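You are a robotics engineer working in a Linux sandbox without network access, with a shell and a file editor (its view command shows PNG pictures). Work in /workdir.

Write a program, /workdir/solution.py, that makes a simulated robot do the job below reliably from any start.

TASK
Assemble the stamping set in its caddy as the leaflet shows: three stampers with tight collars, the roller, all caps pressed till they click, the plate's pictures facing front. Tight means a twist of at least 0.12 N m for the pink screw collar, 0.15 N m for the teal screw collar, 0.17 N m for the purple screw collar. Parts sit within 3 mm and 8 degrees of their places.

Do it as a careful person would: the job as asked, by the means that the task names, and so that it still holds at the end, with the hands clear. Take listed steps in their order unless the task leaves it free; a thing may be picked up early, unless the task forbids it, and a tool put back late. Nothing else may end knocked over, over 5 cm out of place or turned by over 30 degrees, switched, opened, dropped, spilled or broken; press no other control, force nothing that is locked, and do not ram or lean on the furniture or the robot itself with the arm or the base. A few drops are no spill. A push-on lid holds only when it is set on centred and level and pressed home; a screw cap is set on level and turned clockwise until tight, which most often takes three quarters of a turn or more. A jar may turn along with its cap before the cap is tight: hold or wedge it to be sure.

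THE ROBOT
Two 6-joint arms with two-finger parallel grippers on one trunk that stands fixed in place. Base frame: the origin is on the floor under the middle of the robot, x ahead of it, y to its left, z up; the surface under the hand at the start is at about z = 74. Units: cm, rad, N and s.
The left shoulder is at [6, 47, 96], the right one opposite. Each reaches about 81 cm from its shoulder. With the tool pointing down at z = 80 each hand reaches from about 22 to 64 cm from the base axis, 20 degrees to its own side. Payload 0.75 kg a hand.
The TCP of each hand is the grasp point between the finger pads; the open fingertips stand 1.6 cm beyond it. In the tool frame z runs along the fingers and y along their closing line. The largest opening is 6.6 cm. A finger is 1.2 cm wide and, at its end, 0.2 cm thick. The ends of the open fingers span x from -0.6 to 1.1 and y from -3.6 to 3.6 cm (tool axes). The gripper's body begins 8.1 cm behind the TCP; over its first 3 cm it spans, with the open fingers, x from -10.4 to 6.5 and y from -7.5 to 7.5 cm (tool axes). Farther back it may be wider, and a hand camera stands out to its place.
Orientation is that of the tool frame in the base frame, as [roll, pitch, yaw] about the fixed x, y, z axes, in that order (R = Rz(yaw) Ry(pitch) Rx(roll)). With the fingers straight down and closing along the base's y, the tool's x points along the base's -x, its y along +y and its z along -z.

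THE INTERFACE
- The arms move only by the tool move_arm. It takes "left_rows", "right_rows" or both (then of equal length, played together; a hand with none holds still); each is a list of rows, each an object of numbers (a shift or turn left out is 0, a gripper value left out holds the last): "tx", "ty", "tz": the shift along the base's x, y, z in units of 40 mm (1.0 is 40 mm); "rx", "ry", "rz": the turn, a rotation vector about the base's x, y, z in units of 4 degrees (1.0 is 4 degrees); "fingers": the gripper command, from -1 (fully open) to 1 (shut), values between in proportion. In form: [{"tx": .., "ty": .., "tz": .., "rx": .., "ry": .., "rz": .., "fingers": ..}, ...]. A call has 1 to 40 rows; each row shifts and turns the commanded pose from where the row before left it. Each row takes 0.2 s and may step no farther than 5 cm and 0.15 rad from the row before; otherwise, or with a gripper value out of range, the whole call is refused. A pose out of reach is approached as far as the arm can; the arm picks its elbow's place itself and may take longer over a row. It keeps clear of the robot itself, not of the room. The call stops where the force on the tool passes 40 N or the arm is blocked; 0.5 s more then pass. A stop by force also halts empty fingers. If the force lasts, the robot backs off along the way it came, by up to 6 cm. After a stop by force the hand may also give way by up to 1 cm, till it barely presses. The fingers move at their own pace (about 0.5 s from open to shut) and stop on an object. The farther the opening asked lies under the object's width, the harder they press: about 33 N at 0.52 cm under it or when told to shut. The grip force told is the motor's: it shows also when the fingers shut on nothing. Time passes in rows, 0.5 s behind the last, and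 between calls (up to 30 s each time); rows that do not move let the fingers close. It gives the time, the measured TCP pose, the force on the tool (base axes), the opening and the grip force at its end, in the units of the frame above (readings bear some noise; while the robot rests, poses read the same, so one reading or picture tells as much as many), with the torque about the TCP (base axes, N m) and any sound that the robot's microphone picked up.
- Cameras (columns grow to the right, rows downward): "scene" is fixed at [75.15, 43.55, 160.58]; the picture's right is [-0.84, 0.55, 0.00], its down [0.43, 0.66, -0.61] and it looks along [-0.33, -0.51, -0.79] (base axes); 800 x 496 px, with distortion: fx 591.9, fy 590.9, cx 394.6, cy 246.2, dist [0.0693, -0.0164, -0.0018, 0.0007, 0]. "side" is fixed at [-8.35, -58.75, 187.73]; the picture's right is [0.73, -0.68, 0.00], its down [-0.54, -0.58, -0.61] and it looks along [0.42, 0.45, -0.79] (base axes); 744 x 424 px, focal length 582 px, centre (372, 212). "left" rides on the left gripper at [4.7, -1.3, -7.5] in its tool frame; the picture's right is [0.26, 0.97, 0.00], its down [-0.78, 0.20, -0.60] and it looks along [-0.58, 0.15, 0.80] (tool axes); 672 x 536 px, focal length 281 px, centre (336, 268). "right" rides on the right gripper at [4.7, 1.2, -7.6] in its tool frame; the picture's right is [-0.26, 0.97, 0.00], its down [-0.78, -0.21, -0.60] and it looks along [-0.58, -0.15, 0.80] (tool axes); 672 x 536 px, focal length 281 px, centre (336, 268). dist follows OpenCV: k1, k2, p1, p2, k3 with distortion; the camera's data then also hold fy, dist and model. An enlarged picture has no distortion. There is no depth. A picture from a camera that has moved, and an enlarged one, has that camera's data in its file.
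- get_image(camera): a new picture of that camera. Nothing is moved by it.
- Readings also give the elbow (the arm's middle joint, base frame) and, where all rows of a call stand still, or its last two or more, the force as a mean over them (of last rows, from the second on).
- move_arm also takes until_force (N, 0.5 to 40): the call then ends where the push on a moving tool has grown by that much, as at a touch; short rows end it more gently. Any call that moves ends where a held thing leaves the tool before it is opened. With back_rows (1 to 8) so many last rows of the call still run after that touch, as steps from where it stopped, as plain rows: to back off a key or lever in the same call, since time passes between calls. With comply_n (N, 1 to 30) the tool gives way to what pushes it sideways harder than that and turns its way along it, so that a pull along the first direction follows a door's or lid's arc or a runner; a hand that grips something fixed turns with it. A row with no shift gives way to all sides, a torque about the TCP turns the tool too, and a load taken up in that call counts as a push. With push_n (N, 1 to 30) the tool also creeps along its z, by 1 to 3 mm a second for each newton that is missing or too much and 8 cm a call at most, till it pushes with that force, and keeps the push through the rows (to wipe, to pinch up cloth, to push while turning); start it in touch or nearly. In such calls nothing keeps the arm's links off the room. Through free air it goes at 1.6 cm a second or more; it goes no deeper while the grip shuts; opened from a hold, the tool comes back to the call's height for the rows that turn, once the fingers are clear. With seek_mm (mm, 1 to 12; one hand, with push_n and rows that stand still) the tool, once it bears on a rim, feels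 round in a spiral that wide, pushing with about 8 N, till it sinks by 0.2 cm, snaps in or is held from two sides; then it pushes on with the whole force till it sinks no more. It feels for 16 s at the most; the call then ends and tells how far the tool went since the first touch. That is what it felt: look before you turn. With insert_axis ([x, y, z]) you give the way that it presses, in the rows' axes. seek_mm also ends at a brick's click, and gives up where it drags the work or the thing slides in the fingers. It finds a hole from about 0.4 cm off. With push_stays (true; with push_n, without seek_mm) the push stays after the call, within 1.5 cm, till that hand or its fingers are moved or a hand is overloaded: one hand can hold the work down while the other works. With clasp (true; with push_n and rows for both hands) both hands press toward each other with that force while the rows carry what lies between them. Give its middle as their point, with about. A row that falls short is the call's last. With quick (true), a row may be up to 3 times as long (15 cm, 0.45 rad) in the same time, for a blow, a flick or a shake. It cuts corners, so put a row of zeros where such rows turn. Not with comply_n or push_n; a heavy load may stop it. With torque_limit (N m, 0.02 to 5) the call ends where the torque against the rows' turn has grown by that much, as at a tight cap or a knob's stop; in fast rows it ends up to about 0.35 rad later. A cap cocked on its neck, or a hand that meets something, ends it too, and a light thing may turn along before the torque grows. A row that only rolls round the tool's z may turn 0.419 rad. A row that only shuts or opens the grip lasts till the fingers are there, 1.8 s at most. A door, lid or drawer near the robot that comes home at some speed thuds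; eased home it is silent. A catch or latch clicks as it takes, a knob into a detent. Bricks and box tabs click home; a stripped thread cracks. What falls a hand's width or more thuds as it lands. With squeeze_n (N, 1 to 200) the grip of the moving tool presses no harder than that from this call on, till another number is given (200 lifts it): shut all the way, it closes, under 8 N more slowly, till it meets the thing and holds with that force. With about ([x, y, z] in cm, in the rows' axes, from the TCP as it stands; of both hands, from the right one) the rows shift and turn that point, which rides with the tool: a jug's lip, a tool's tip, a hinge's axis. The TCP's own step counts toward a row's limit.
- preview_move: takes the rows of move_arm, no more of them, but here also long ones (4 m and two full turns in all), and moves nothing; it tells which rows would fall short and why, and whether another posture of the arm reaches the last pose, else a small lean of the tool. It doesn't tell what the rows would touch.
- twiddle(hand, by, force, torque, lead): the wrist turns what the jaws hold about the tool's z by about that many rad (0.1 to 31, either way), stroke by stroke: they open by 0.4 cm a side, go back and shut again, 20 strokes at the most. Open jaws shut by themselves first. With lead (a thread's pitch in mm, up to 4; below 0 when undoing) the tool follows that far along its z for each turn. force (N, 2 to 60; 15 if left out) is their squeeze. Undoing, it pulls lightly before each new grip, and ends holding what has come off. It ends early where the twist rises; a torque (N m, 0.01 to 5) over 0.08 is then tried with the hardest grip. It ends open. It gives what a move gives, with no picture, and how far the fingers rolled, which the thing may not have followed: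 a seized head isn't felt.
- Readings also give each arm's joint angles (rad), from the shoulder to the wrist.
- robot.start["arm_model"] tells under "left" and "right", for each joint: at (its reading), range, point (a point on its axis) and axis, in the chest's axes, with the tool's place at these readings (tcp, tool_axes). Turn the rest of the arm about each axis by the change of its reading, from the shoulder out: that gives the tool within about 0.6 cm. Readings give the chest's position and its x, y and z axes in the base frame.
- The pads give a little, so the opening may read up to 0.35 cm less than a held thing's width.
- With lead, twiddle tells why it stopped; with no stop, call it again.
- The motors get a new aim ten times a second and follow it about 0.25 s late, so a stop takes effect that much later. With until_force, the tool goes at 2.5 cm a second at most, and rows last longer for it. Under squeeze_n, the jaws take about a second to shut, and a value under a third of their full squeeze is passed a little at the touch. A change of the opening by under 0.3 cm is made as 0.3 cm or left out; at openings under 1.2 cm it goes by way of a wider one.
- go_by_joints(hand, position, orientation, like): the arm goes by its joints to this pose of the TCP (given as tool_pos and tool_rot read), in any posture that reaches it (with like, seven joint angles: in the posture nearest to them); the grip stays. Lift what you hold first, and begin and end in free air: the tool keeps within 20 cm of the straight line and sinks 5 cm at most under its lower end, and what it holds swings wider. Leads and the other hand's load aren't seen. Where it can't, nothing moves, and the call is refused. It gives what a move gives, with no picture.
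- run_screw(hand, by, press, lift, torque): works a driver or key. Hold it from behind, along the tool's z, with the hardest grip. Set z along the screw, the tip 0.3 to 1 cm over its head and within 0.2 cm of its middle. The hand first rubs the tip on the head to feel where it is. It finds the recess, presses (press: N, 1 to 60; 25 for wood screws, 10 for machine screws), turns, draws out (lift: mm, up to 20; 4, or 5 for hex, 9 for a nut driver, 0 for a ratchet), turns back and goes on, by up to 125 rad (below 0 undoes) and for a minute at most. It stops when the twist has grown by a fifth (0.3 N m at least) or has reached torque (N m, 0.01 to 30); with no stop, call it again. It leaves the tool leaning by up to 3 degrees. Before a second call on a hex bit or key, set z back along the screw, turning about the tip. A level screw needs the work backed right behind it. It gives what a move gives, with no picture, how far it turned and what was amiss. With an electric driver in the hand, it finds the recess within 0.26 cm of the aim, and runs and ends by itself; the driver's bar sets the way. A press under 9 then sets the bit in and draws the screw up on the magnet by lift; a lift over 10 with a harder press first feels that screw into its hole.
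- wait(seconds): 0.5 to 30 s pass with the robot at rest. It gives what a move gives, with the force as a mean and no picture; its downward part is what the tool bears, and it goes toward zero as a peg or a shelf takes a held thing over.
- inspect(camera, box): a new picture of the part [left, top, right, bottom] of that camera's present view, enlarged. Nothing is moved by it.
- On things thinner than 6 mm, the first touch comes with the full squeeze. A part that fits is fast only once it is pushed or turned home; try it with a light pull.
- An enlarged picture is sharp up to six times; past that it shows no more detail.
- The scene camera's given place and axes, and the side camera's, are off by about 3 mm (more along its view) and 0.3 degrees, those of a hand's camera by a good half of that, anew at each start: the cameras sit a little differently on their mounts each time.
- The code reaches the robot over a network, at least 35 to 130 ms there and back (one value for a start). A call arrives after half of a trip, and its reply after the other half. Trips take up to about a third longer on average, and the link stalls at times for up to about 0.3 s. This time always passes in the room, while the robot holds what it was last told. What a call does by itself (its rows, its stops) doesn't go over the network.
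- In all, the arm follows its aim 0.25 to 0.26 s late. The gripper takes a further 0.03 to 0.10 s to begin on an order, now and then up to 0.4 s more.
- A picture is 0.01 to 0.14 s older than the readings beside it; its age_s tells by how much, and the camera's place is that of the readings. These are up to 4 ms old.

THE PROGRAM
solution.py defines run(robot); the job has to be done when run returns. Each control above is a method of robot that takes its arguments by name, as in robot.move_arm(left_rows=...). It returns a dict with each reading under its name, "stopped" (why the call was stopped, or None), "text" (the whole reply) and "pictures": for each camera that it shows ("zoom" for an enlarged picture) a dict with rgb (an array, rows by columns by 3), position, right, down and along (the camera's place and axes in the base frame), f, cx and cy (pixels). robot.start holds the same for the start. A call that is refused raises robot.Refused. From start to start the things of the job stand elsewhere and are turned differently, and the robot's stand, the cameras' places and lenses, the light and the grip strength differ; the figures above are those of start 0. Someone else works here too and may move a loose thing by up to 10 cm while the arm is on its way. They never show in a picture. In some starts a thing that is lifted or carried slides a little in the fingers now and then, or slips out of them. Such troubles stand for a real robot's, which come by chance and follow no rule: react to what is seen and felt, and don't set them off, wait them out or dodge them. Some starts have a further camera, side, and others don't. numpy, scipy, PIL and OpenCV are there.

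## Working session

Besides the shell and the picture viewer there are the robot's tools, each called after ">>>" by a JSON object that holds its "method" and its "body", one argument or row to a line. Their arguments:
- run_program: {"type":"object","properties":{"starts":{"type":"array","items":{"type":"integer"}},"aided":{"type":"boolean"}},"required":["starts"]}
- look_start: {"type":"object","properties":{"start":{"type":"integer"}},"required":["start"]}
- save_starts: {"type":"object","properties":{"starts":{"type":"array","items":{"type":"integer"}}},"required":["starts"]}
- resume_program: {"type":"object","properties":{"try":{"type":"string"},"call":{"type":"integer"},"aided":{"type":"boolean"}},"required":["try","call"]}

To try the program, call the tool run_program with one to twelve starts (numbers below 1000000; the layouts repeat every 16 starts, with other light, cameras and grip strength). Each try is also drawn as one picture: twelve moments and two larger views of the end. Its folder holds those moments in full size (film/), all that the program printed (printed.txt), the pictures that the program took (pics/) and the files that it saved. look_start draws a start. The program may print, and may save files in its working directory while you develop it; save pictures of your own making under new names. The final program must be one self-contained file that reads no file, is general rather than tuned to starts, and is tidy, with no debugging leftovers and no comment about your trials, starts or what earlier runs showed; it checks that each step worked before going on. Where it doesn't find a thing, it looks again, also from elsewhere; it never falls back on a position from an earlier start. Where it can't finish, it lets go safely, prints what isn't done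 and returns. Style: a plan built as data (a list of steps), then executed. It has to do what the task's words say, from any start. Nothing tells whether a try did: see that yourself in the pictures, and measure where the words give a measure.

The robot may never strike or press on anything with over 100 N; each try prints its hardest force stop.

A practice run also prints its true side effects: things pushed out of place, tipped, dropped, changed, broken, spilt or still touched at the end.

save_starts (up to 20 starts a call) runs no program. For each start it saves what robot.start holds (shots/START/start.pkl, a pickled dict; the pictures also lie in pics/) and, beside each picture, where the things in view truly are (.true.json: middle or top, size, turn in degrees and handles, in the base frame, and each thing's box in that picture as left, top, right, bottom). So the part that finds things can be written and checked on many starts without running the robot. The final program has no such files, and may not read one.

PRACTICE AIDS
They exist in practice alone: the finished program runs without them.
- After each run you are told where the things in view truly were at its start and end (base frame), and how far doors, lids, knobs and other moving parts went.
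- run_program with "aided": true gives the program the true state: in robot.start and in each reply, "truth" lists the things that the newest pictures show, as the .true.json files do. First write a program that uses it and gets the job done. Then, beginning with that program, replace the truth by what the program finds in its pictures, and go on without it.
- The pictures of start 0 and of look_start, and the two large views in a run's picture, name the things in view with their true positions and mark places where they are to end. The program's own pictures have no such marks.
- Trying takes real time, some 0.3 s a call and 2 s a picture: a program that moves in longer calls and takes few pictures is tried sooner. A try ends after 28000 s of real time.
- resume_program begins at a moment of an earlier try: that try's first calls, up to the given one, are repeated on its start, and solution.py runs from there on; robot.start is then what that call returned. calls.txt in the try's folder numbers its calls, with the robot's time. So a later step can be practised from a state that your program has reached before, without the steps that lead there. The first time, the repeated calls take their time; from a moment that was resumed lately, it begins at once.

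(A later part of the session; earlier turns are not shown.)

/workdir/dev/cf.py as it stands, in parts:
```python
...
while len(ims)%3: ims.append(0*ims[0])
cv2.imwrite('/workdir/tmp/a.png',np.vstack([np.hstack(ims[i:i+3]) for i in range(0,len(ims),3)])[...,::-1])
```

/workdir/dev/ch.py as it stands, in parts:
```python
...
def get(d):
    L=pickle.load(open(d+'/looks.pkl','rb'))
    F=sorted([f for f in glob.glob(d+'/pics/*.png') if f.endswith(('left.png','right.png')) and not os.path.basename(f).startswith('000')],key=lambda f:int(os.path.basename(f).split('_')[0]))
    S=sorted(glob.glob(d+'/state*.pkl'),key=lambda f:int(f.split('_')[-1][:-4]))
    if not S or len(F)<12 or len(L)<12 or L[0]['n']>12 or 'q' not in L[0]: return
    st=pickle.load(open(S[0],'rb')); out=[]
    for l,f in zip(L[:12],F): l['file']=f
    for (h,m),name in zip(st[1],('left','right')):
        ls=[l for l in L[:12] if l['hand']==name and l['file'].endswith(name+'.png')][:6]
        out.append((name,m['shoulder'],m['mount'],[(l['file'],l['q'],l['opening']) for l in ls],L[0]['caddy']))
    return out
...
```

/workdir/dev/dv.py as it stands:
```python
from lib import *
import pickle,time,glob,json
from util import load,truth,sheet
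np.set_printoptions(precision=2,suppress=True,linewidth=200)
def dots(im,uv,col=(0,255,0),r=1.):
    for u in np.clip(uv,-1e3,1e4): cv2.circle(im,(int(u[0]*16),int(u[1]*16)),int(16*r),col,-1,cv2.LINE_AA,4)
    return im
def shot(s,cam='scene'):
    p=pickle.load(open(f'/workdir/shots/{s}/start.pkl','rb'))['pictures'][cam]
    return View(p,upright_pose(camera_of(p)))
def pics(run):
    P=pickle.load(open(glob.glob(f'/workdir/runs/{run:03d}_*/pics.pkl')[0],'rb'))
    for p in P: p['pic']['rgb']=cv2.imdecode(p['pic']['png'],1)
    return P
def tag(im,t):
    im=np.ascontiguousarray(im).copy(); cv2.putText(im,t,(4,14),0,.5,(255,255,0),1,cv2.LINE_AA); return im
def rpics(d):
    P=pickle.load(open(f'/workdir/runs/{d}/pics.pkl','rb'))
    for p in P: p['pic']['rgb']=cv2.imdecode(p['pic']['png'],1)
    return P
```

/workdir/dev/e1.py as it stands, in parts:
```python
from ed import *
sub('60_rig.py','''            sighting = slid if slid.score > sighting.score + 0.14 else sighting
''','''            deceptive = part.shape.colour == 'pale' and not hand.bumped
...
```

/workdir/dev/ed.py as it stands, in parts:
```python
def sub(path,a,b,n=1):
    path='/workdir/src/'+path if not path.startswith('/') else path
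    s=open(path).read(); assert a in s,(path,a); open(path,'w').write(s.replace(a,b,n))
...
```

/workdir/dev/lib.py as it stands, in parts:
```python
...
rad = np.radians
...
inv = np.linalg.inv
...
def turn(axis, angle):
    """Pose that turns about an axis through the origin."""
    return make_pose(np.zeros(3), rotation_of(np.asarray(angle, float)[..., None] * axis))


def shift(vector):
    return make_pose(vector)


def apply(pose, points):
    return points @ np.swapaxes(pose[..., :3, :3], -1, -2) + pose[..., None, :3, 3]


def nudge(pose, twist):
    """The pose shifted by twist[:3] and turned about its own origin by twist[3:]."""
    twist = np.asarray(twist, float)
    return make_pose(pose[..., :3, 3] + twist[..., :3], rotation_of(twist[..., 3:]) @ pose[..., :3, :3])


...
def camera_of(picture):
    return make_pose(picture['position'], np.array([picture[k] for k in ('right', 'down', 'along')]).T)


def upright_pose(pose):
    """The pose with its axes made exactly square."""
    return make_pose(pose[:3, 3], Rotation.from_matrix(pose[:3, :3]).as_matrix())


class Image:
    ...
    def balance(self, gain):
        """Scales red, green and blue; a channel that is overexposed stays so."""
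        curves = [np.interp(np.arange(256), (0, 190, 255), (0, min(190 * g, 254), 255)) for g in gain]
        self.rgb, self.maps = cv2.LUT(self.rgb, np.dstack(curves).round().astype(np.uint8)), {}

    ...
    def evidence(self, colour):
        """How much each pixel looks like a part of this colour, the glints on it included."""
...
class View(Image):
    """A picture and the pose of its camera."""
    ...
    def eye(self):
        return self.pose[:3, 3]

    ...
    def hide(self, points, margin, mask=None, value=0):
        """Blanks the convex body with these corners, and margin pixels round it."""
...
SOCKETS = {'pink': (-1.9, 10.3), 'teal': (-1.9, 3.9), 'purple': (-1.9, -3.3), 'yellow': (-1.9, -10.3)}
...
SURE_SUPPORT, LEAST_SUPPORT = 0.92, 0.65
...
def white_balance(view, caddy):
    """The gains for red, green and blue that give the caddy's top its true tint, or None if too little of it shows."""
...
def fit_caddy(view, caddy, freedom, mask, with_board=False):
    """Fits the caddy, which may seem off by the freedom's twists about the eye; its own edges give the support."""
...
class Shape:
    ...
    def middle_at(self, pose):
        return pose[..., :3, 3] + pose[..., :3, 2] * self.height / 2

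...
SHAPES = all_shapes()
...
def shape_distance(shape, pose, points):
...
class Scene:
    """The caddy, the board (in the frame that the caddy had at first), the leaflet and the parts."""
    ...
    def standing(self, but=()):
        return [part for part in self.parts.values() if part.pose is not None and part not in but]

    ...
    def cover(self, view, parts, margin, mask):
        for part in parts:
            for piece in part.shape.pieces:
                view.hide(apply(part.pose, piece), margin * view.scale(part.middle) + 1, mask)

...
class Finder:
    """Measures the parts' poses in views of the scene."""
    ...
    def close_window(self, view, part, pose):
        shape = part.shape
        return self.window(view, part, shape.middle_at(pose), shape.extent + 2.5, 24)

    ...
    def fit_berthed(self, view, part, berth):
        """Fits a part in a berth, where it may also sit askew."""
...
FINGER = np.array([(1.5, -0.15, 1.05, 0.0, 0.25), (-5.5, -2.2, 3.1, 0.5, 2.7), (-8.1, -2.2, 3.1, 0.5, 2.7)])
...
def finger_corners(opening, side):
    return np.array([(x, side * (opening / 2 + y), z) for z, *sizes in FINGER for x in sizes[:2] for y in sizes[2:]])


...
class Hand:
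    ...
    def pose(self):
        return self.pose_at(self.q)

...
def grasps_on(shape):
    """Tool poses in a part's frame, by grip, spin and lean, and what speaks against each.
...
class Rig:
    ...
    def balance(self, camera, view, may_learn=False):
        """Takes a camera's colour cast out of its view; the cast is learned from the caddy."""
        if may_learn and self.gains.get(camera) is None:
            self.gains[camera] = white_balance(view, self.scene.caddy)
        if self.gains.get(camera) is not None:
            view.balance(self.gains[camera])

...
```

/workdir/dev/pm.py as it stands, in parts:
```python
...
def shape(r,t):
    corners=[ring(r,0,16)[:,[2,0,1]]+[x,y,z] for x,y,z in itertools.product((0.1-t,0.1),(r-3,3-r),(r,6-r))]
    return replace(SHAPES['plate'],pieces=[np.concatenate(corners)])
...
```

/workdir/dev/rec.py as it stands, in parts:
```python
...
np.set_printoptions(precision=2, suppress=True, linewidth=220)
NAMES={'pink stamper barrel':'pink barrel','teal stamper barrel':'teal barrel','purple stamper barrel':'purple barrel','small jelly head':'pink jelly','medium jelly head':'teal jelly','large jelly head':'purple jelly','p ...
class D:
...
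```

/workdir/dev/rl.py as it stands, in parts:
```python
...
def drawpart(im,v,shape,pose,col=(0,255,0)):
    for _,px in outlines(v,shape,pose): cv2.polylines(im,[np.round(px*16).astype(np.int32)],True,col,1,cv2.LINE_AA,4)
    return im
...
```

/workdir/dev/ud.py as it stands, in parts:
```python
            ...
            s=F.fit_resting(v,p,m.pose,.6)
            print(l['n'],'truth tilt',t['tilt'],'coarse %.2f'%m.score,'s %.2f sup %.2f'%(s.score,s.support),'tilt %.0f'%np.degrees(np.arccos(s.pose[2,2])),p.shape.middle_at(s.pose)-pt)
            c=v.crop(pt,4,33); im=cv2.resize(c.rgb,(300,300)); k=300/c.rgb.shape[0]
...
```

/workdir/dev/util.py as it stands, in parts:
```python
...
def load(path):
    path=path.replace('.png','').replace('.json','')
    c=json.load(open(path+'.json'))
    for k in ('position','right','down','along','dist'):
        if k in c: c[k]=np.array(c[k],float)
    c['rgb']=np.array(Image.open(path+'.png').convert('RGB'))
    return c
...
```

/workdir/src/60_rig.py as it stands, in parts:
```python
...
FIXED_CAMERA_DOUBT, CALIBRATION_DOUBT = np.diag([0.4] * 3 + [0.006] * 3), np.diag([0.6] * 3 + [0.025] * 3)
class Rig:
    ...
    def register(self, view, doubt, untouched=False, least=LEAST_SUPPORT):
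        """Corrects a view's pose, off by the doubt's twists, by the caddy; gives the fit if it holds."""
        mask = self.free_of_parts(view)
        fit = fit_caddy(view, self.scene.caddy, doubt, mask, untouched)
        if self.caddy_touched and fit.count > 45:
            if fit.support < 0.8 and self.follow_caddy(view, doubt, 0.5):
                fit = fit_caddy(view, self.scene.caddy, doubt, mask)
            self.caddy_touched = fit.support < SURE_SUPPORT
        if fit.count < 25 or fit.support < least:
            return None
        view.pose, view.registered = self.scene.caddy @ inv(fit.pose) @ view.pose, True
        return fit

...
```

```bash
cd /workdir/dev; python - <<'E'
from ed import *
sub('60_rig.py','''            self.caddy_touched = fit.support < SURE_SUPPORT
''','''            self.caddy_touched = fit.support < SURE_SUPPORT
        if fit.count > 45 and LEAST_SUPPORT / 8 < fit.support < SURE_SUPPORT:
            freer = fit_caddy(view, fit.pose, CALIBRATION_DOUBT / 2, mask, untouched)
            fit = freer if freer.support > max(fit.support + 0.1, SURE_SUPPORT) and freer.count > 45 else fit
''')
sub('60_rig.py','LEAST_SUPPORT / 8 < fit.support < SURE_SUPPORT','fit.support < SURE_SUPPORT')
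E
cd ..; python build.py; cat src/46_find.py
```

```text
# ---------------------------------------------------------------- finding parts

SURE_SCORE, FAIR_SCORE, LEAST_SCORE = 0.75, 0.58, 0.42


@dataclass
class Sighting:
    """A fitted pose, how well it explains the picture in all, and the share of its edges that showed."""
    pose: np.ndarray
    score: float
    support: float = 0.0


def fill(mask, view, points, value):
    corners = cv2.convexHull(np.clip(view.project(points), -1e3, 1e4).astype(np.float32))
    return cv2.fillConvexPoly(mask, np.round(corners * 16).astype(np.int32), value, cv2.LINE_8, 4)


def silhouette(view, shape, pose):
    """The pixels in which a part shows its colour."""
    mask = np.zeros_like(view.clear)
    for piece in shape.pieces:
        fill(mask, view, apply(pose, piece), 1)
    if shape.bore:
        ends = [fill(np.zeros_like(mask), view, apply(pose, ring(shape.bore, height)), 1) for height in (0.3, shape.height)]
        mask &= 1 - (ends[0] & ends[1])
    if shape.kind == 'plate' and apply(inv(pose), view.eye[None])[0, 0] < -0.1:
        face = (shape.points[shape.points[:, 0] < 0] - shape.middle) * [1, 0.97, 0.97] + shape.middle
        fill(mask, view, apply(pose, face), 0)
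    return mask


def template(view, shape, pose):
    """Weights that give the mean inside a part's silhouette less the mean just round it.

    Of a clear jelly that stands upright, the flange's top and the dome show best and count most.
    """
    inside = silhouette(view, shape, pose)
    width = 2 * int(0.45 * view.fineness) + 1
    around = cv2.dilate(inside, cv2.getStructuringElement(cv2.MORPH_ELLIPSE, (width, width))) - inside
    if shape.kind == 'jelly' and pose[2, 2] > 0.9:
        for (height, radius, _), weight in zip(shape.rims, (3, 1, 3)):
            fill(inside, view, apply(pose, ring(radius, height)), weight)
    return (inside / max(inside.sum(), 1) - around / max(around.sum(), 1)).astype(np.float32)


def overlap(view, shape, pose, unlike):
    """How well a part's colour fills its silhouette and, where unlike things lie behind, ends there: 1 at best."""
    weights, evidence = template(view, shape, pose) * view.clear, view.evidence(shape.colour)
    inside, around = np.maximum(weights, 0), np.maximum(-weights, 0) * unlike
    return (inside * evidence).sum() / max(inside.sum(), 0.4) - (around * evidence).sum() / max(around.sum(), 0.4)


def slide_to_match(view, shape, pose, reach):
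    """Slides a part level, by up to reach, to where its silhouette matches best."""
    weights = template(view, shape, pose)
    left, top, width, height = cv2.boundingRect((weights != 0).astype(np.uint8))
    if not width:
        return Sighting(pose, -1.0)
    steps = int(reach * view.fineness)
    evidence = np.where(view.clear, view.evidence(shape.colour), np.float32(0.35))
    evidence = np.pad(evidence, steps)[top:top + height + 2 * steps, left:left + width + 2 * steps]
    scores = cv2.matchTemplate(evidence, weights[top:top + height, left:left + width], cv2.TM_CCORR)
    _, score, _, best = cv2.minMaxLoc(scores)
    middle = shape.middle_at(pose)
    return Sighting(shift(view.on_level(view.project(middle) + np.array(best) - steps, middle[2]) - middle) @ pose, score)


def fit_plate(view, shape, pose, freedom, pivot, floor):
    """Fits what shows of the plate over a floor by its blue face and rim as a whole; it is too thin to show two edges."""
    def placed(amounts):
        return nudge(shift(pivot), freedom @ amounts) @ shift(-pivot) @ pose

    def blurred(image, width):
        return cv2.GaussianBlur(image * near, (0, 0), max(width * view.fineness, 0.7))

    def likeness(amounts, seen, width):
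        trial = placed(amounts)
        sunk = np.clip(floor - apply(trial, shape.points)[:, 2], 0, 2.5)
        showing = replace(shape, pieces=[shape.points + sunk[:, None] * Z])
        drawn = blurred(silhouette(view, showing, trial), width)
        return (drawn * seen).sum() ** 2 / ((drawn ** 2).sum() * (seen ** 2).sum() + 1.0)

    near = np.zeros_like(view.clear)
    view.hide(apply(pose, shape.points), 2.0 * view.fineness, near, 1)
    near = (near * view.clear).astype(np.float32)
    random, best, spread = np.random.default_rng(0), np.zeros(freedom.shape[1]), np.eye(freedom.shape[1])
    for width in (0.3, 0.25, 0.2, 0.15, 0.1, 0.08, 0.06, 0.06):
        seen = blurred(view.evidence(shape.colour), width)
        trials = np.r_[best[None], best + random.standard_normal((60, len(best))) @ spread.T]
        scores = np.array([likeness(amounts, seen, width) - 0.004 * amounts @ amounts for amounts in trials])
        elite = trials[np.argsort(-scores)[:10]]
        best, spread = elite[0], np.linalg.cholesky(np.cov(elite.T) + 0.004 * np.eye(len(best)))
    return Sighting(placed(best), scores.max(), scores.max())


class Finder:
    """Measures the parts' poses in views of the scene."""

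    def __init__(self, scene):
        self.scene = scene

    def window(self, view, part, point, half, fineness):
        """A crop about a point in which the known things in front of it are blanked."""
        crop = view.crop(point, half, fineness)
        self.scene.mark_zones(crop)
        in_front = [other for other in self.scene.standing([part])
                    if norm(other.middle - view.eye) < norm(point - view.eye) and norm((other.middle - point)[:2]) > 1.5]
        self.scene.cover(crop, in_front, 0.1, crop.clear)
        return crop

    def close_window(self, view, part, pose):
        shape = part.shape
        return self.window(view, part, shape.middle_at(pose), shape.extent + 2.5, 24)

    def unlike(self, crop, part):
        """The pixels in which no other known thing has the part's colour."""
        mask, colour = np.ones_like(crop.clear), part.shape.colour
        self.scene.cover(crop, [other for other in self.scene.standing([part]) if other.shape.colour == colour], 0.1, mask)
        if part.shape.kind == 'barrel':
            crop.hide(apply(self.scene.caddy, np.r_[SOCKETS[colour], 0] + ring(SOCKET_SIZES[colour] * 1.15, 0, 6, np.pi / 6)), 1, mask)
        return mask

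    def edges_in_scene(self, part, unlike):
        """The edge model of a part, less what is hidden and with due regard to things of its colour."""
        caddy, others, outline = self.scene.caddy, self.scene.standing([part]), part_edges(part.shape)

        def model(view, pose):
            edges = outline(view, pose)
            shown = (edges.points[:, 2] > caddy[2, 3] + 0.15) | (self.scene.inset(CADDY_BOX, edges.points) < 0)
            rays = edges.points[:, None] + unit(view.eye - edges.points)[:, None] * np.arange(0.15, 8, 0.3)[:, None]
            for other in others:
                if norm((other.middle - part.shape.middle_at(pose))[:2]) < 2:
                    shown &= shape_distance(other.shape, other.pose, rays).min(1) > 0.04
            beside = view.sample(unlike, view.project(edges.points) + 3 * edges.normals)
            style = np.where(beside, edges.style, CREASE)
            return Edges(edges.points[shown], edges.normals[shown], style[shown], edges.colour)
        return model

    def slot_top(self, pose):
        """The height up to which a plate in this pose is hidden in a slot."""
        return max((self.scene.fixture(box)[0][2, 3] + box[1][2] for box in (PLATE_HOLDER, CADDY_BOX)
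                    if self.scene.inset(box, pose[:3, 3]) > 0 and pose[2, 2] > 0.8), default=0.0)

    def refine(self, crop, part, pose, freedom, reach, pivot=None):
        """Fits a part that may be off the pose by reach cm, and scores the fit."""
        shape = part.shape
        pivot = shape.middle_at(pose) if pivot is None else pivot
        if shape.kind == 'plate':
            return fit_plate(crop, shape, pose, freedom, pivot, self.slot_top(pose))
        finest = max(2.0, 0.08 * crop.fineness)
        reaches = [r for r in reach * crop.fineness * 0.65 ** np.arange(6) if r > finest] + [finest] * 2
        unlike = self.unlike(crop, part)
        fit = fit_edges([crop], self.edges_in_scene(part, unlike), pose, freedom, reaches, pivot)
        support = fit.support * min(1.0, fit.count / 25)
        return Sighting(fit.pose, 0.5 * support + 0.5 * overlap(crop, shape, fit.pose, unlike), support)

    def rest_freedom(self, part, pose):
        """How far a resting part may be off a pose; more where it may lean on the board's edge."""
        middle = part.shape.middle_at(pose)
        leaning = min(abs(self.scene.inset(box, middle)) for box in (BOARD_BOX, CADDY_BOX)) < part.shape.radius + 1
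        lying = abs(pose[2, 2]) < 0.7
        tilt = 0.12 if leaning else 0.04 if lying else 0.015
        return np.diag([0.5, 0.5, 0.35 if leaning else 0.12, tilt, tilt, 0.25])

    def rests(self, shape, point):
        """The ways in which a part may rest at a point, in groups that look alike."""
        spot = self.scene.ground(point)
        groups = []
        for tilt in rad(shape.rests):
            period = shape.symmetry if abs(np.cos(tilt)) > 0.9 else 2 * np.pi
            groups.append([shape.resting(spot, tilt, yaw) for yaw in np.arange(0, max(period - 0.01, 0.01), rad(15))])
        if abs(self.scene.inset(BOARD_BOX, spot)) < shape.radius + 0.5:
            inward = np.diff(self.scene.inset(BOARD_BOX, spot + 0.01 * np.array([[-X, X], [-Y, Y], [Z, Z]])))[:, 0]
            foot = np.r_[spot[:2], self.scene.caddy[2, 3] + BOARD_TOP - BOARD_HEIGHT / 2]
            over_edge = shift(foot) @ turn(unit(np.cross(inward, Z)), BOARD_HEIGHT / (1.6 * shape.radius)) @ shift(-spot)
            groups.append([over_edge @ pose for pose in groups[0]])
        return groups

    def fit_standing(self, view, part, pose, play=1.0):
        """Fits a part that should stand in this pose in a slot or on a stack, with the play that it has there."""
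        foot = np.r_[pose[:2, 3], min(pose[2, 3] + 0.7, self.scene.caddy[2, 3] - 1.2)]
        freedom = np.diag([0.05, 0.05, 0.04, 0.02, 0.02, 0.03 * (part.shape.kind == 'barrel')]) * play
        if part.shape.kind == 'plate':
            freedom = np.diag([0.15, 0.15, 0.1, 0.025, 0.06, 0.012]) * play ** 0.5
        return self.refine(self.close_window(view, part, pose), part, pose, freedom, 0.3 * play ** 0.5, foot)

    def fit_berthed(self, view, part, berth):
        """Fits a part in a berth, where it may also sit askew."""
        straight = self.fit_standing(view, part, berth)
        if straight.score > SURE_SCORE and part.shape.kind != 'plate':
            return straight
        freedom = np.diag([0.4, 0.4, 0.4, 0.15, 0.15, 0.2 * bool(part.shape.symmetry)])
        askew = self.refine(self.close_window(view, part, berth), part, shift(0.3 * Z) @ berth, freedom, 1.0)
        askew.score -= 0.08
        return max(straight, askew, key=lambda s: s.score)

    def fit_wedged(self, views, plate, seat):
        """Fits the plate in its slot, where it may be home, hang on one corner or, less likely, lean either way."""
        upright = [seat] + [seat @ shift(corner) @ turn(X, -0.05 * corner[1]) @ shift(-corner) for corner in (-3 * Y, 3 * Y)]
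        leaning = [leaning_in_slot(seat, side * lean, depth) for side in (-1, 1) for lean, depth in ((9, 1.0), (20, 0.7), (34, 0.55))]
        views = self.best_views(views, plate.shape, seat)
        fits = [[self.fit_standing(view, plate, start) for view in views] for start in upright + leaning]
        merits = np.mean([[s.score for s in sightings] for sightings in fits], 1) + 0.02 * (np.arange(len(fits)) < len(upright))
        return max(fits[merits.argmax()], key=lambda s: s.score)

    def fit_resting(self, view, part, pose, reach):
        """Fits a loose part near a pose; one that is not upright has to fit the better."""
        for berth in part.berths:
            if part.shape.alike(berth, pose):
                return self.fit_berthed(view, part, berth)
        crop = self.close_window(view, part, pose)
        pose = slide_to_match(crop, part.shape, pose, reach).pose
        sighting = self.refine(crop, part, pose, self.rest_freedom(part, pose), 0.45)
        if not part.tumbled:
            sighting.score -= 0.0 if pose[2, 2] > 0.9 else 0.03 if pose[2, 2] > -0.9 else 0.08
        middle = part.shape.middle_at(sighting.pose)
        room = [shape_distance(other.shape, other.pose, middle) for other in self.scene.standing([part]) if other.placed]
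        if min([self.scene.to_holders(middle)] + room) < 0.4:
            sighting.score = 0.0
        return sighting

    def identify(self, view, part, point, reach, thorough=False):
        """The best sighting of a loose part within reach of a point."""
        shape = part.shape
        coarse = self.window(view, part, point, shape.extent + reach + 2.5, 9)
        starts = []
        for group in self.rests(shape, point):
            matches = sorted((slide_to_match(coarse, shape, pose, reach) for pose in group), key=lambda s: -s.score)
            starts += matches[:1] + [s for s in matches if s.pose[:3, 2] @ matches[0].pose[:3, 2] < -0.5][:1]
            starts += matches[1:4] if thorough and len(group) == 4 else []
        least = max(0.2, max(start.score for start in starts) - (0.3 if thorough else 0.15))
        sightings = [Sighting(None, 0.0)] + [self.fit_berthed(view, part, berth) for berth in part.berths
                                             if thorough and norm(shape.middle_at(berth) - point) < reach + 1]
        for start in starts:
            if start.score > least:
                middle = shape.middle_at(start.pose)
                pose = shift(self.settle(view, middle, self.scene.ground(point)[2]) - middle) @ start.pose
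                sightings.append(self.fit_resting(view, part, pose, 0.6))
        return max(sightings, key=lambda s: s.score)

    def settle(self, view, middle, assumed):
        """Moves a point along its ray, if the ground under it is not at the assumed height."""
        for drop in (CADDY_HEIGHT, CADDY_HEIGHT + BOARD_HEIGHT, 0.0):
            height = self.scene.caddy[2, 3] - drop
            moved = view.on_level(view.project(middle), middle[2] + height - assumed)
            if abs(self.scene.ground(moved)[2] - height) < 0.01:
                return moved
        return middle

    def seeds(self, view, colour):
        """Spots on and about the board where something of this colour may be."""
        scene, fineness = self.scene, 5
        free = view.clear.copy()
        scene.cover(view, scene.standing(), 0.3, free)
        if colour == 'pale':
            for box in (PLATE_HOLDER, HANDLE_BLOCK):
                scene.cover_box(view, scene.fixture(box), 0.2, free)
        for colour_in_socket, socket in SOCKETS.items():
            view.hide(apply(scene.caddy, np.r_[socket, 0] + ring(1.2 * SOCKET_SIZES[colour_in_socket], 0)), 1, free)
        if scene.leaflet is not None:
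            scene.cover_box(view, scene.leaflet_box(), -0.3, free)
        x, y = np.meshgrid(np.arange(-28, 26, 1 / fineness), np.arange(-47, 47, 1 / fineness), indexing='ij')
        spots = apply(scene.board, np.dstack([x, y, np.full_like(x, BOARD_TOP + 1.2)]))
        pixels = view.project(spots)
        rgb = cv2.GaussianBlur(view.rgb, (0, 0), max(0.3, 0.4 * view.scale(scene.caddy[:3, 3]) / fineness))
        inside = (pixels.clip(0, np.array(rgb.shape[1::-1]) - 1.0))
        usable = view.sample(free, pixels) * (view.local(spots)[..., 2] > 2) * (spots[..., 0] > ROBOT_BENCH[1][0])
        chart = Image(view.sample(rgb, inside), fineness)
        scene.mark_zones(view)
        chart.clear, chart.zones = usable.astype(np.uint8), view.zones[tuple(np.moveaxis(inside.astype(int), 2, 0)[::-1])]
        evidence = chart.evidence(colour) * usable
        blobs = cv2.GaussianBlur(evidence, (0, 0), 0.8 * fineness) - cv2.GaussianBlur(evidence, (0, 0), 3 * fineness)
        peaks = (blobs == cv2.dilate(blobs, np.ones((5 * fineness, 5 * fineness)))) & (blobs > (0.05 if colour == 'blue' else 0.14))
        return spots[peaks][np.argsort(-blobs[peaks])][:8]

    @staticmethod
    def best_views(views, shape, pose):
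        """The three views, at most, that show a place best, each from another viewpoint."""
        points, middle = apply(pose, shape.points[::5]), shape.middle_at(pose)
        merits = [view.sample(view.clear, view.project(points)).mean() ** 6 * min(view.scale(middle), 25) for view in views]
        chosen = []
        for index in np.argsort(merits)[::-1]:
            if merits[index] >= min(5, max(merits)) and all(norm(views[index].eye - view.eye) > 1 for view in chosen):
                chosen.append(views[index])
        return chosen[:3]

    def confirm(self, views, part, pose):
        """A sighting as the views that show its place best judge it together."""
        sightings = [self.fit_resting(view, part, pose, 0.8) for view in self.best_views(views, part.shape, pose)]
        sightings.sort(key=lambda s: -s.score)
        return Sighting(sightings[0].pose, np.average([s.score for s in sightings], weights=(3, 2, 1)[:len(sightings)]))

    def judge(self, views, part):
        """How well a part that has been put in its place shows there."""
        return max(self.fit_standing(view, part, part.pose, 2.0).score for view in self.best_views(views, part.shape, part.pose))

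    def search(self, view_groups, parts):
        """Looks for lost parts; later groups of views are searched only for what is still in doubt."""
        views = [view for group in view_groups for view in group]
        for colour in (*HUES, 'blue', 'pale'):
            options = {part: [] for part in parts if part.shape.colour == colour}
            for group in view_groups:
                options = {part: known for part, known in options.items() if part.pose is None or part.score < SURE_SCORE}
                for part in options:
                    part.pose = None
                seeds = [(view, seed) for view in group if options for seed in self.seeds(view, colour)]
                for part, known in options.items():
                    found = [self.identify(view, part, seed, 1.5 + 0.35 * part.shape.height) for view, seed in seeds]
                    found += [Sighting(berth, 1.0) for berth in part.berths]
                    for sighting in sorted(found, key=lambda s: -s.score)[:6]:
                        if sighting.score > LEAST_SCORE and not any(part.shape.alike(sighting.pose, s.pose) for s in known):
                            known.append(self.confirm(views, part, sighting.pose))
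                self.share_out(options)

    def share_out(self, options):
        """Gives each part one of its sightings at most, no two in one place, for the highest total score."""
        def clash(first, second):
            return any(shape_distance(a, pose_a, b.middle_at(pose_b)) < 0.8
                       for (a, pose_a), (b, pose_b) in ((first, second), (second, first)))

        def total(choice):
            chosen = [(part.shape, sighting.pose) for part, sighting in zip(options, choice) if sighting]
            if any(clash(*pair) for pair in itertools.combinations(chosen, 2)):
                return -1.0
            return sum(sighting.score - LEAST_SCORE for sighting in choice if sighting)

        taken = [(part.shape, part.pose) for part in self.scene.standing(options) if not part.placed]
        shortlists = []
        for part, known in options.items():
            free = [s for s in known if not any(clash((part.shape, s.pose), other) for other in taken
                                                if other[0].colour == part.shape.colour)]
            shortlists.append([None] + sorted(free, key=lambda s: -s.score)[:4])
        for part, sighting in zip(options, max(itertools.product(*shortlists), key=total)):
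            if sighting:
                part.pose, part.score = sighting.pose, sighting.score
```

```bash
cd /workdir/runs/054_start2006; awk '{print $1,$2,$4}' calls.txt | awk '$3=="inspect"{if($1-l>5)printf "%s(%s) ",$1,$2; l=$1}'; echo; ls pics | grep png | awk -F_ '{print $1}' | sort -n | tail -1; ls pics | sort -n | sed -n '1500,1510p'
```

```text
49(69.4) 595(932.1) 744(1160.4) 958(1438.5) 1886(2727.9) 2363(3401.2) 2553(3663.3) 2767(3961.7) 2997(4294.0) 3233(4637.4) 3343(4803.6) 3443(4948.6) 3474(4983.9) 3505(5019.9) 3534(5051.5) 3563(5083.0) 3592(5114.2) 3623(5149.7) 3652(5181.1) 4000(5732.9) 4038(5776.9) 4074(5816.3) 4110(5854.7) 4148(5898.2) 4184(5937.7) 4915(7092.5) 4990(7198.5) 5013(7221.0) 
5147
3590_zoom.png
3591_side.json
3591_side.png
3592_zoom.json
3592_zoom.png
3593_zoom.json
3593_zoom.png
3594_zoom.json
3594_zoom.png
3595_zoom.json
3595_zoom.png
```

```bash
cd /workdir/dev; cat > ps.py <<'E'
import sys,glob,os,cv2,numpy as np
# ps.py RUN FROM TO [step] : hand pictures between call numbers
d=glob.glob(f'/workdir/runs/{sys.argv[1]}*')[0]; a,b=int(sys.argv[2]),int(sys.argv[3]); st=int(sys.argv[4]) if len(sys.argv)>4 else 1
F=sorted([(int(os.path.basename(f).split('_')[0]),f) for f in glob.glob(d+'/pics/*.png') if f.endswith(('left.png','right.png'))])
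ims=[]
for n,f in [x for x in F if a<=x[0]<=b][::st][:16]:
    im=cv2.imread(f)[0:380,130:542].copy(); cv2.putText(im,f'{n}{f[-8]}',(4,18),0,.6,(0,255,255),1,cv2.LINE_AA); ims.append(im)
while len(ims)%4: ims.append(0*ims[0])
cv2.imwrite('/workdir/tmp/a.png',np.vstack([np.hstack(ims[i:i+4]) for i in range(0,len(ims),4)]))
E
python ps.py 054_start2006 3490 3640; cp ../tmp/a.png ../tmp/b.png; python ps.py 054_start2006 4060 4400
```

```text
(no output)
```

View /workdir/tmp/b.png

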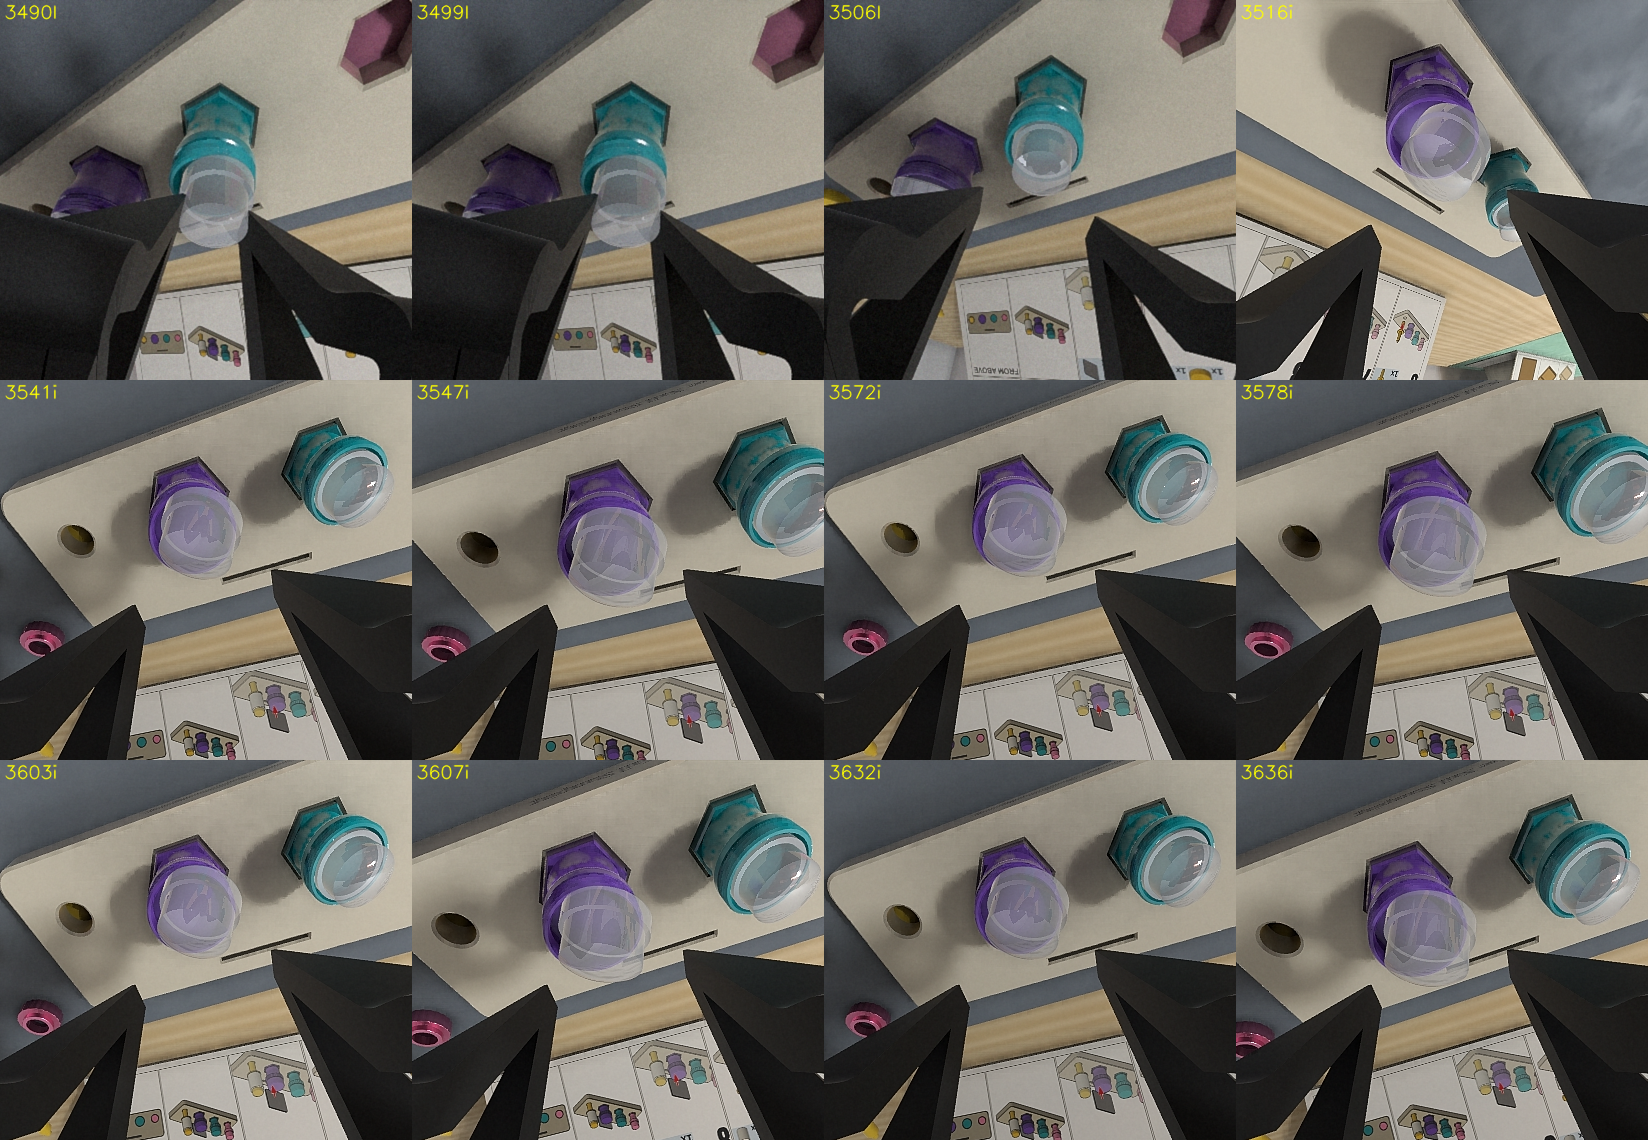

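View /workdir/tmp/a.png

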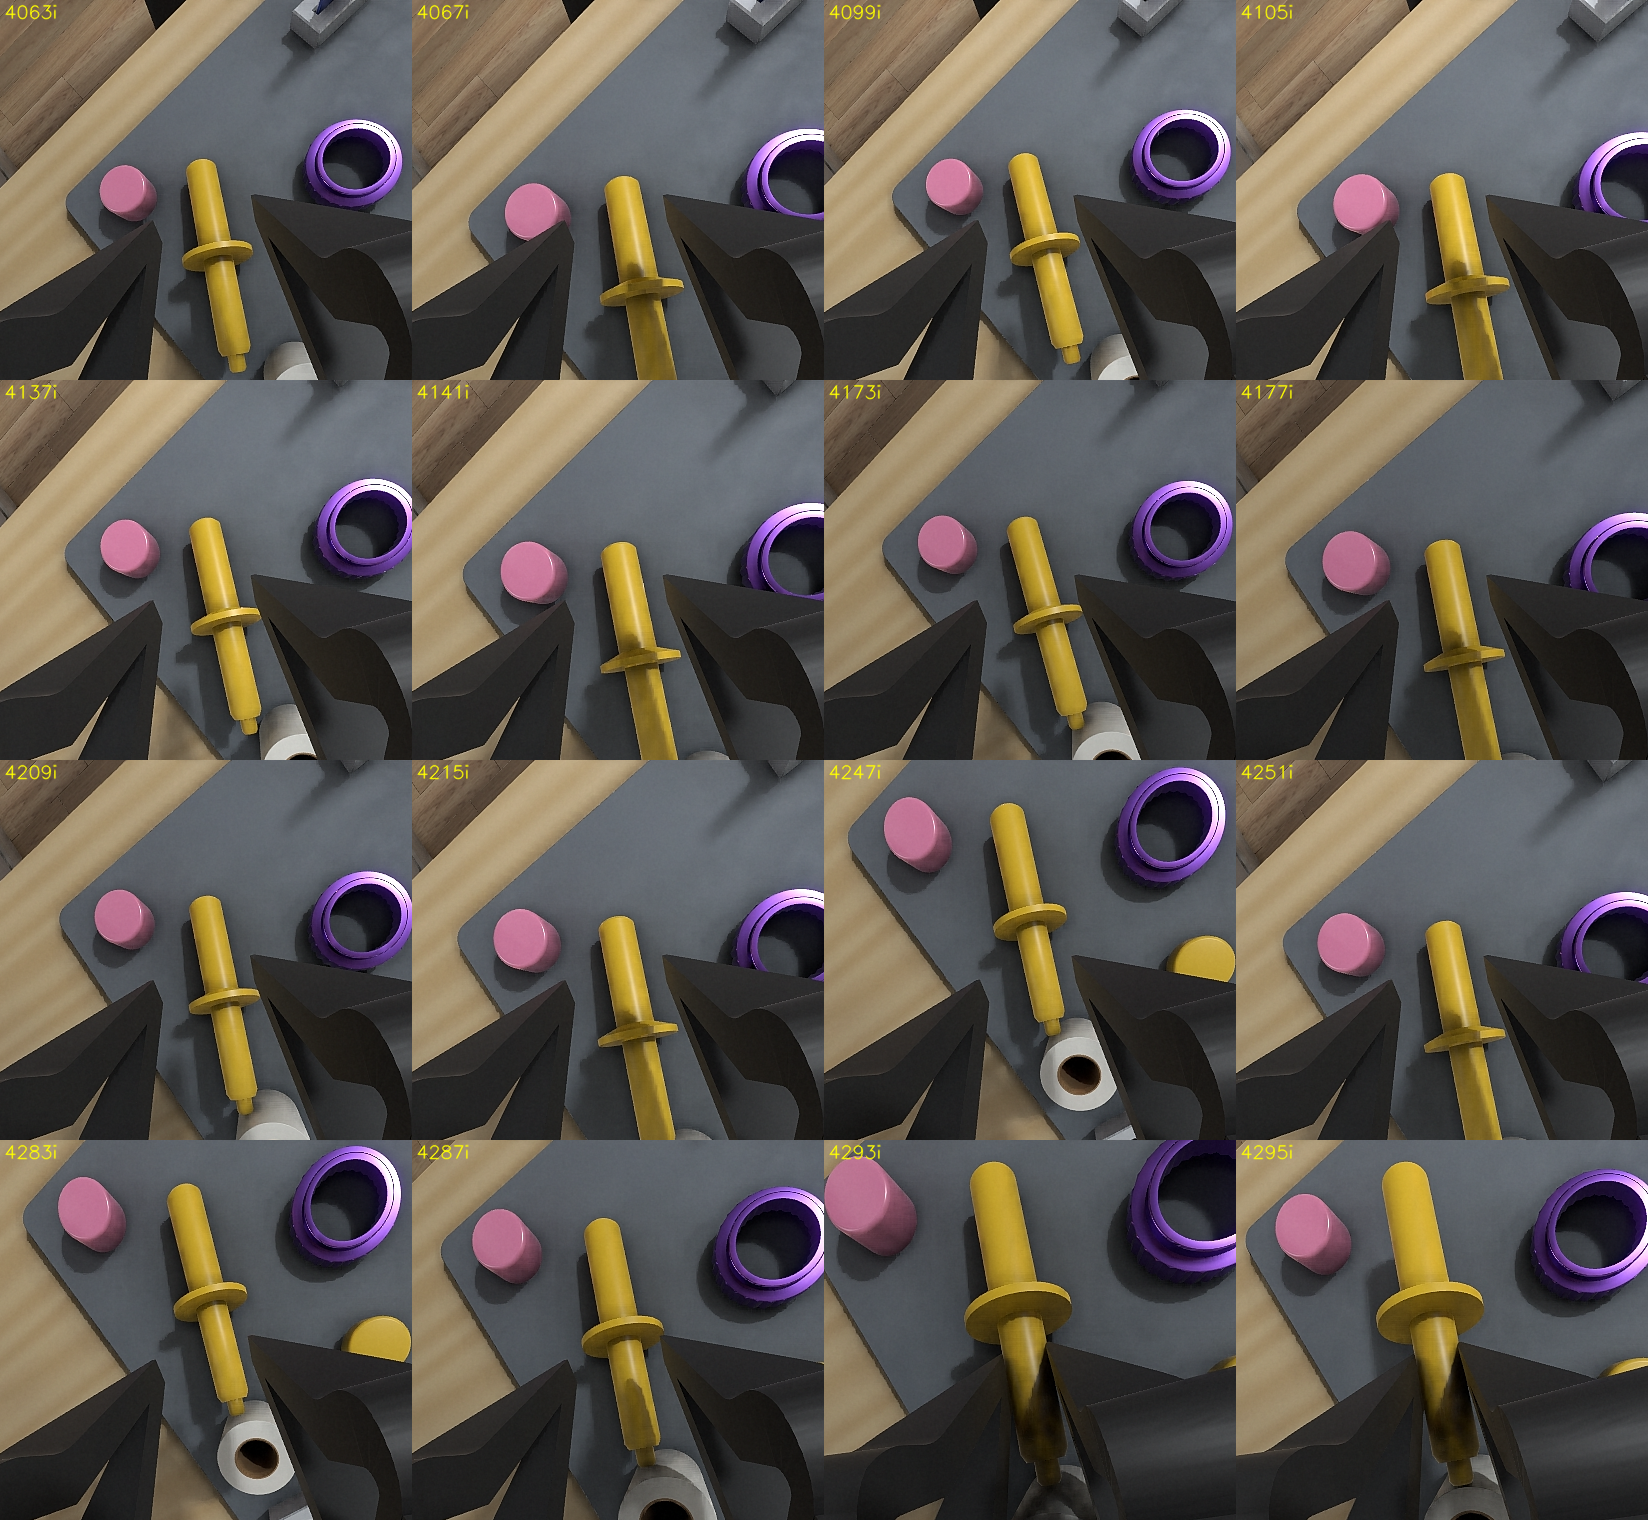

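```bash
cd /workdir/dev; cat > cj.py <<'E'
from rl import *
d='/workdir/runs/054_start2006/pics/'; ims=[]
cad=shift([53.8,-2.2,77.2])@turn(Z,rad(-1))
for n in (3516,3541,3547,3578,3607):
    p=load(d+f'{n}_right.png'); v=View(p,upright_pose(camera_of(p))); sc=Scene(cad)
    for c in('purple','teal'): sc.parts[c+' barrel'].pose=cad@shift((*SOCKETS[c],-1.6)); sc.parts[c+' barrel'].placed=True
    mt=pickle.load(open(sorted(glob.glob('/workdir/runs/055_start2006/state*'))[0],'rb'))[1][1][1]['mount']
    for side in(-1,1): v.hide(apply(v.pose@inv(mt),finger_corners(4.9,side)),6)
    v.pose=nudge(v.pose,np.r_[.2,-.2,-.4,rad(np.array([-4.6,-2.3,3.7]))])
    for it in range(3):
        m=v.clear.copy(); sc.cover(v,sc.standing(),.6,m)
        f=fit_caddy(v,cad,CALIBRATION_DOUBT,m); v.pose=cad@inv(f.pose)@v.pose
    v.balance(white_balance(v,cad))
    J=sc.parts['purple jelly']; seat=cad@shift((*SOCKETS['purple'],2.8)); J.pose=seat; F=Finder(sc)
    s=F.fit_berthed(v,J,seat); print(n,'%.2f'%f.support,'s %.2f sup %.2f'%(s.score,s.support),J.shape.middle_at(s.pose),s.pose[:3,2])
    crop=F.close_window(v,J,seat); im=np.ascontiguousarray(crop.rgb.copy()); drawpart(im,crop,J.shape,s.pose)
    ev=(np.clip(crop.evidence('pale'),0,1)*255).astype(np.uint8)[...,None].repeat(3,2)
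    ims.append(cv2.resize(np.vstack([im,ev]),(320,640)))
cv2.imwrite('/workdir/tmp/a.png',np.hstack(ims)[...,::-1])
E
python cj.py
cat > ck.py <<'E'
from lib import *
def dense(opening):
    P=[]
    for z in np.arange(1.5,-5,-.2):
        _,b,f,i,o=(np.interp(-z,-FINGER[:,0],c) for c in FINGER.T)
        P+=[(x,s*(opening/2+i),z) for x in np.linspace(b,f,int((f-b)/.2)+2) for s in(-1,1)]
    return np.array(P)
for n,sh in SHAPES.items():
    if n=='plate' or 'teal' in n: continue
    T,C=grasps_on(sh)
    for g,grip in enumerate(sh.grips):
        ok=np.isfinite(C[g][0]); d=shape_distance(sh,np.eye(4),apply(T[g][0],dense(grip.width+.2))).min(-1)
        print('%14s %.1f'%(n,grip.height),''.join('#' if a and b>0 else '!' if a else '.' for a,b in zip(ok,d)))
E
python ck.py
```

```text
3516 1.00 s 0.32 sup 0.45 [51.8  -5.19 81.88] [-0.07 -0.06  1.  ]
3541 1.00 s 0.45 sup 0.48 [51.76 -5.48 81.24] [-0.01 -0.    1.  ]
3547 0.96 s 0.23 sup 0.44 [51.76 -5.25 81.85] [-0.04 -0.14  0.99]
3578 0.96 s 0.34 sup 0.56 [51.67 -5.14 81.43] [-0.09 -0.09  0.99]
3607 0.98 s 0.33 sup 0.45 [51.67 -5.16 81.61] [-0.19 -0.09  0.98]
   pink barrel 4.4 #########################################
   pink barrel 0.9 #########################################
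    pink jelly 1.9 #########################################
    pink jelly 1.6 !!....!!#########################!!....!!
   pink collar 0.9 #########################################
   pink collar 1.1 #########################################
   pink collar 0.6 #########################################
      pink cap 1.1 #########################################
      pink cap 1.3 #########################################
      pink cap 0.9 #########################################
 purple barrel 4.4 #########################################
 purple barrel 0.9 .........................................
  purple jelly 1.9 #########################################
  purple jelly 1.6 !......!#########################!......!
 purple collar 0.9 #########################################
 purple collar 1.1 #########################################
 purple collar 0.6 #########################################
    purple cap 1.1 #########################################
    purple cap 1.3 #########################################
    purple cap 0.9 #########################################
        handle 7.4 ......!###########################!......
        handle 8.6 ...!#################################!...
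        handle 3.4 ############.!!!!.......!!!!.############
          roll 2.6 #########################################
          roll 3.6 #########################################
       end cap 1.1 #########################################
       end cap 1.3 #########################################
       end cap 0.5 #########################################
```

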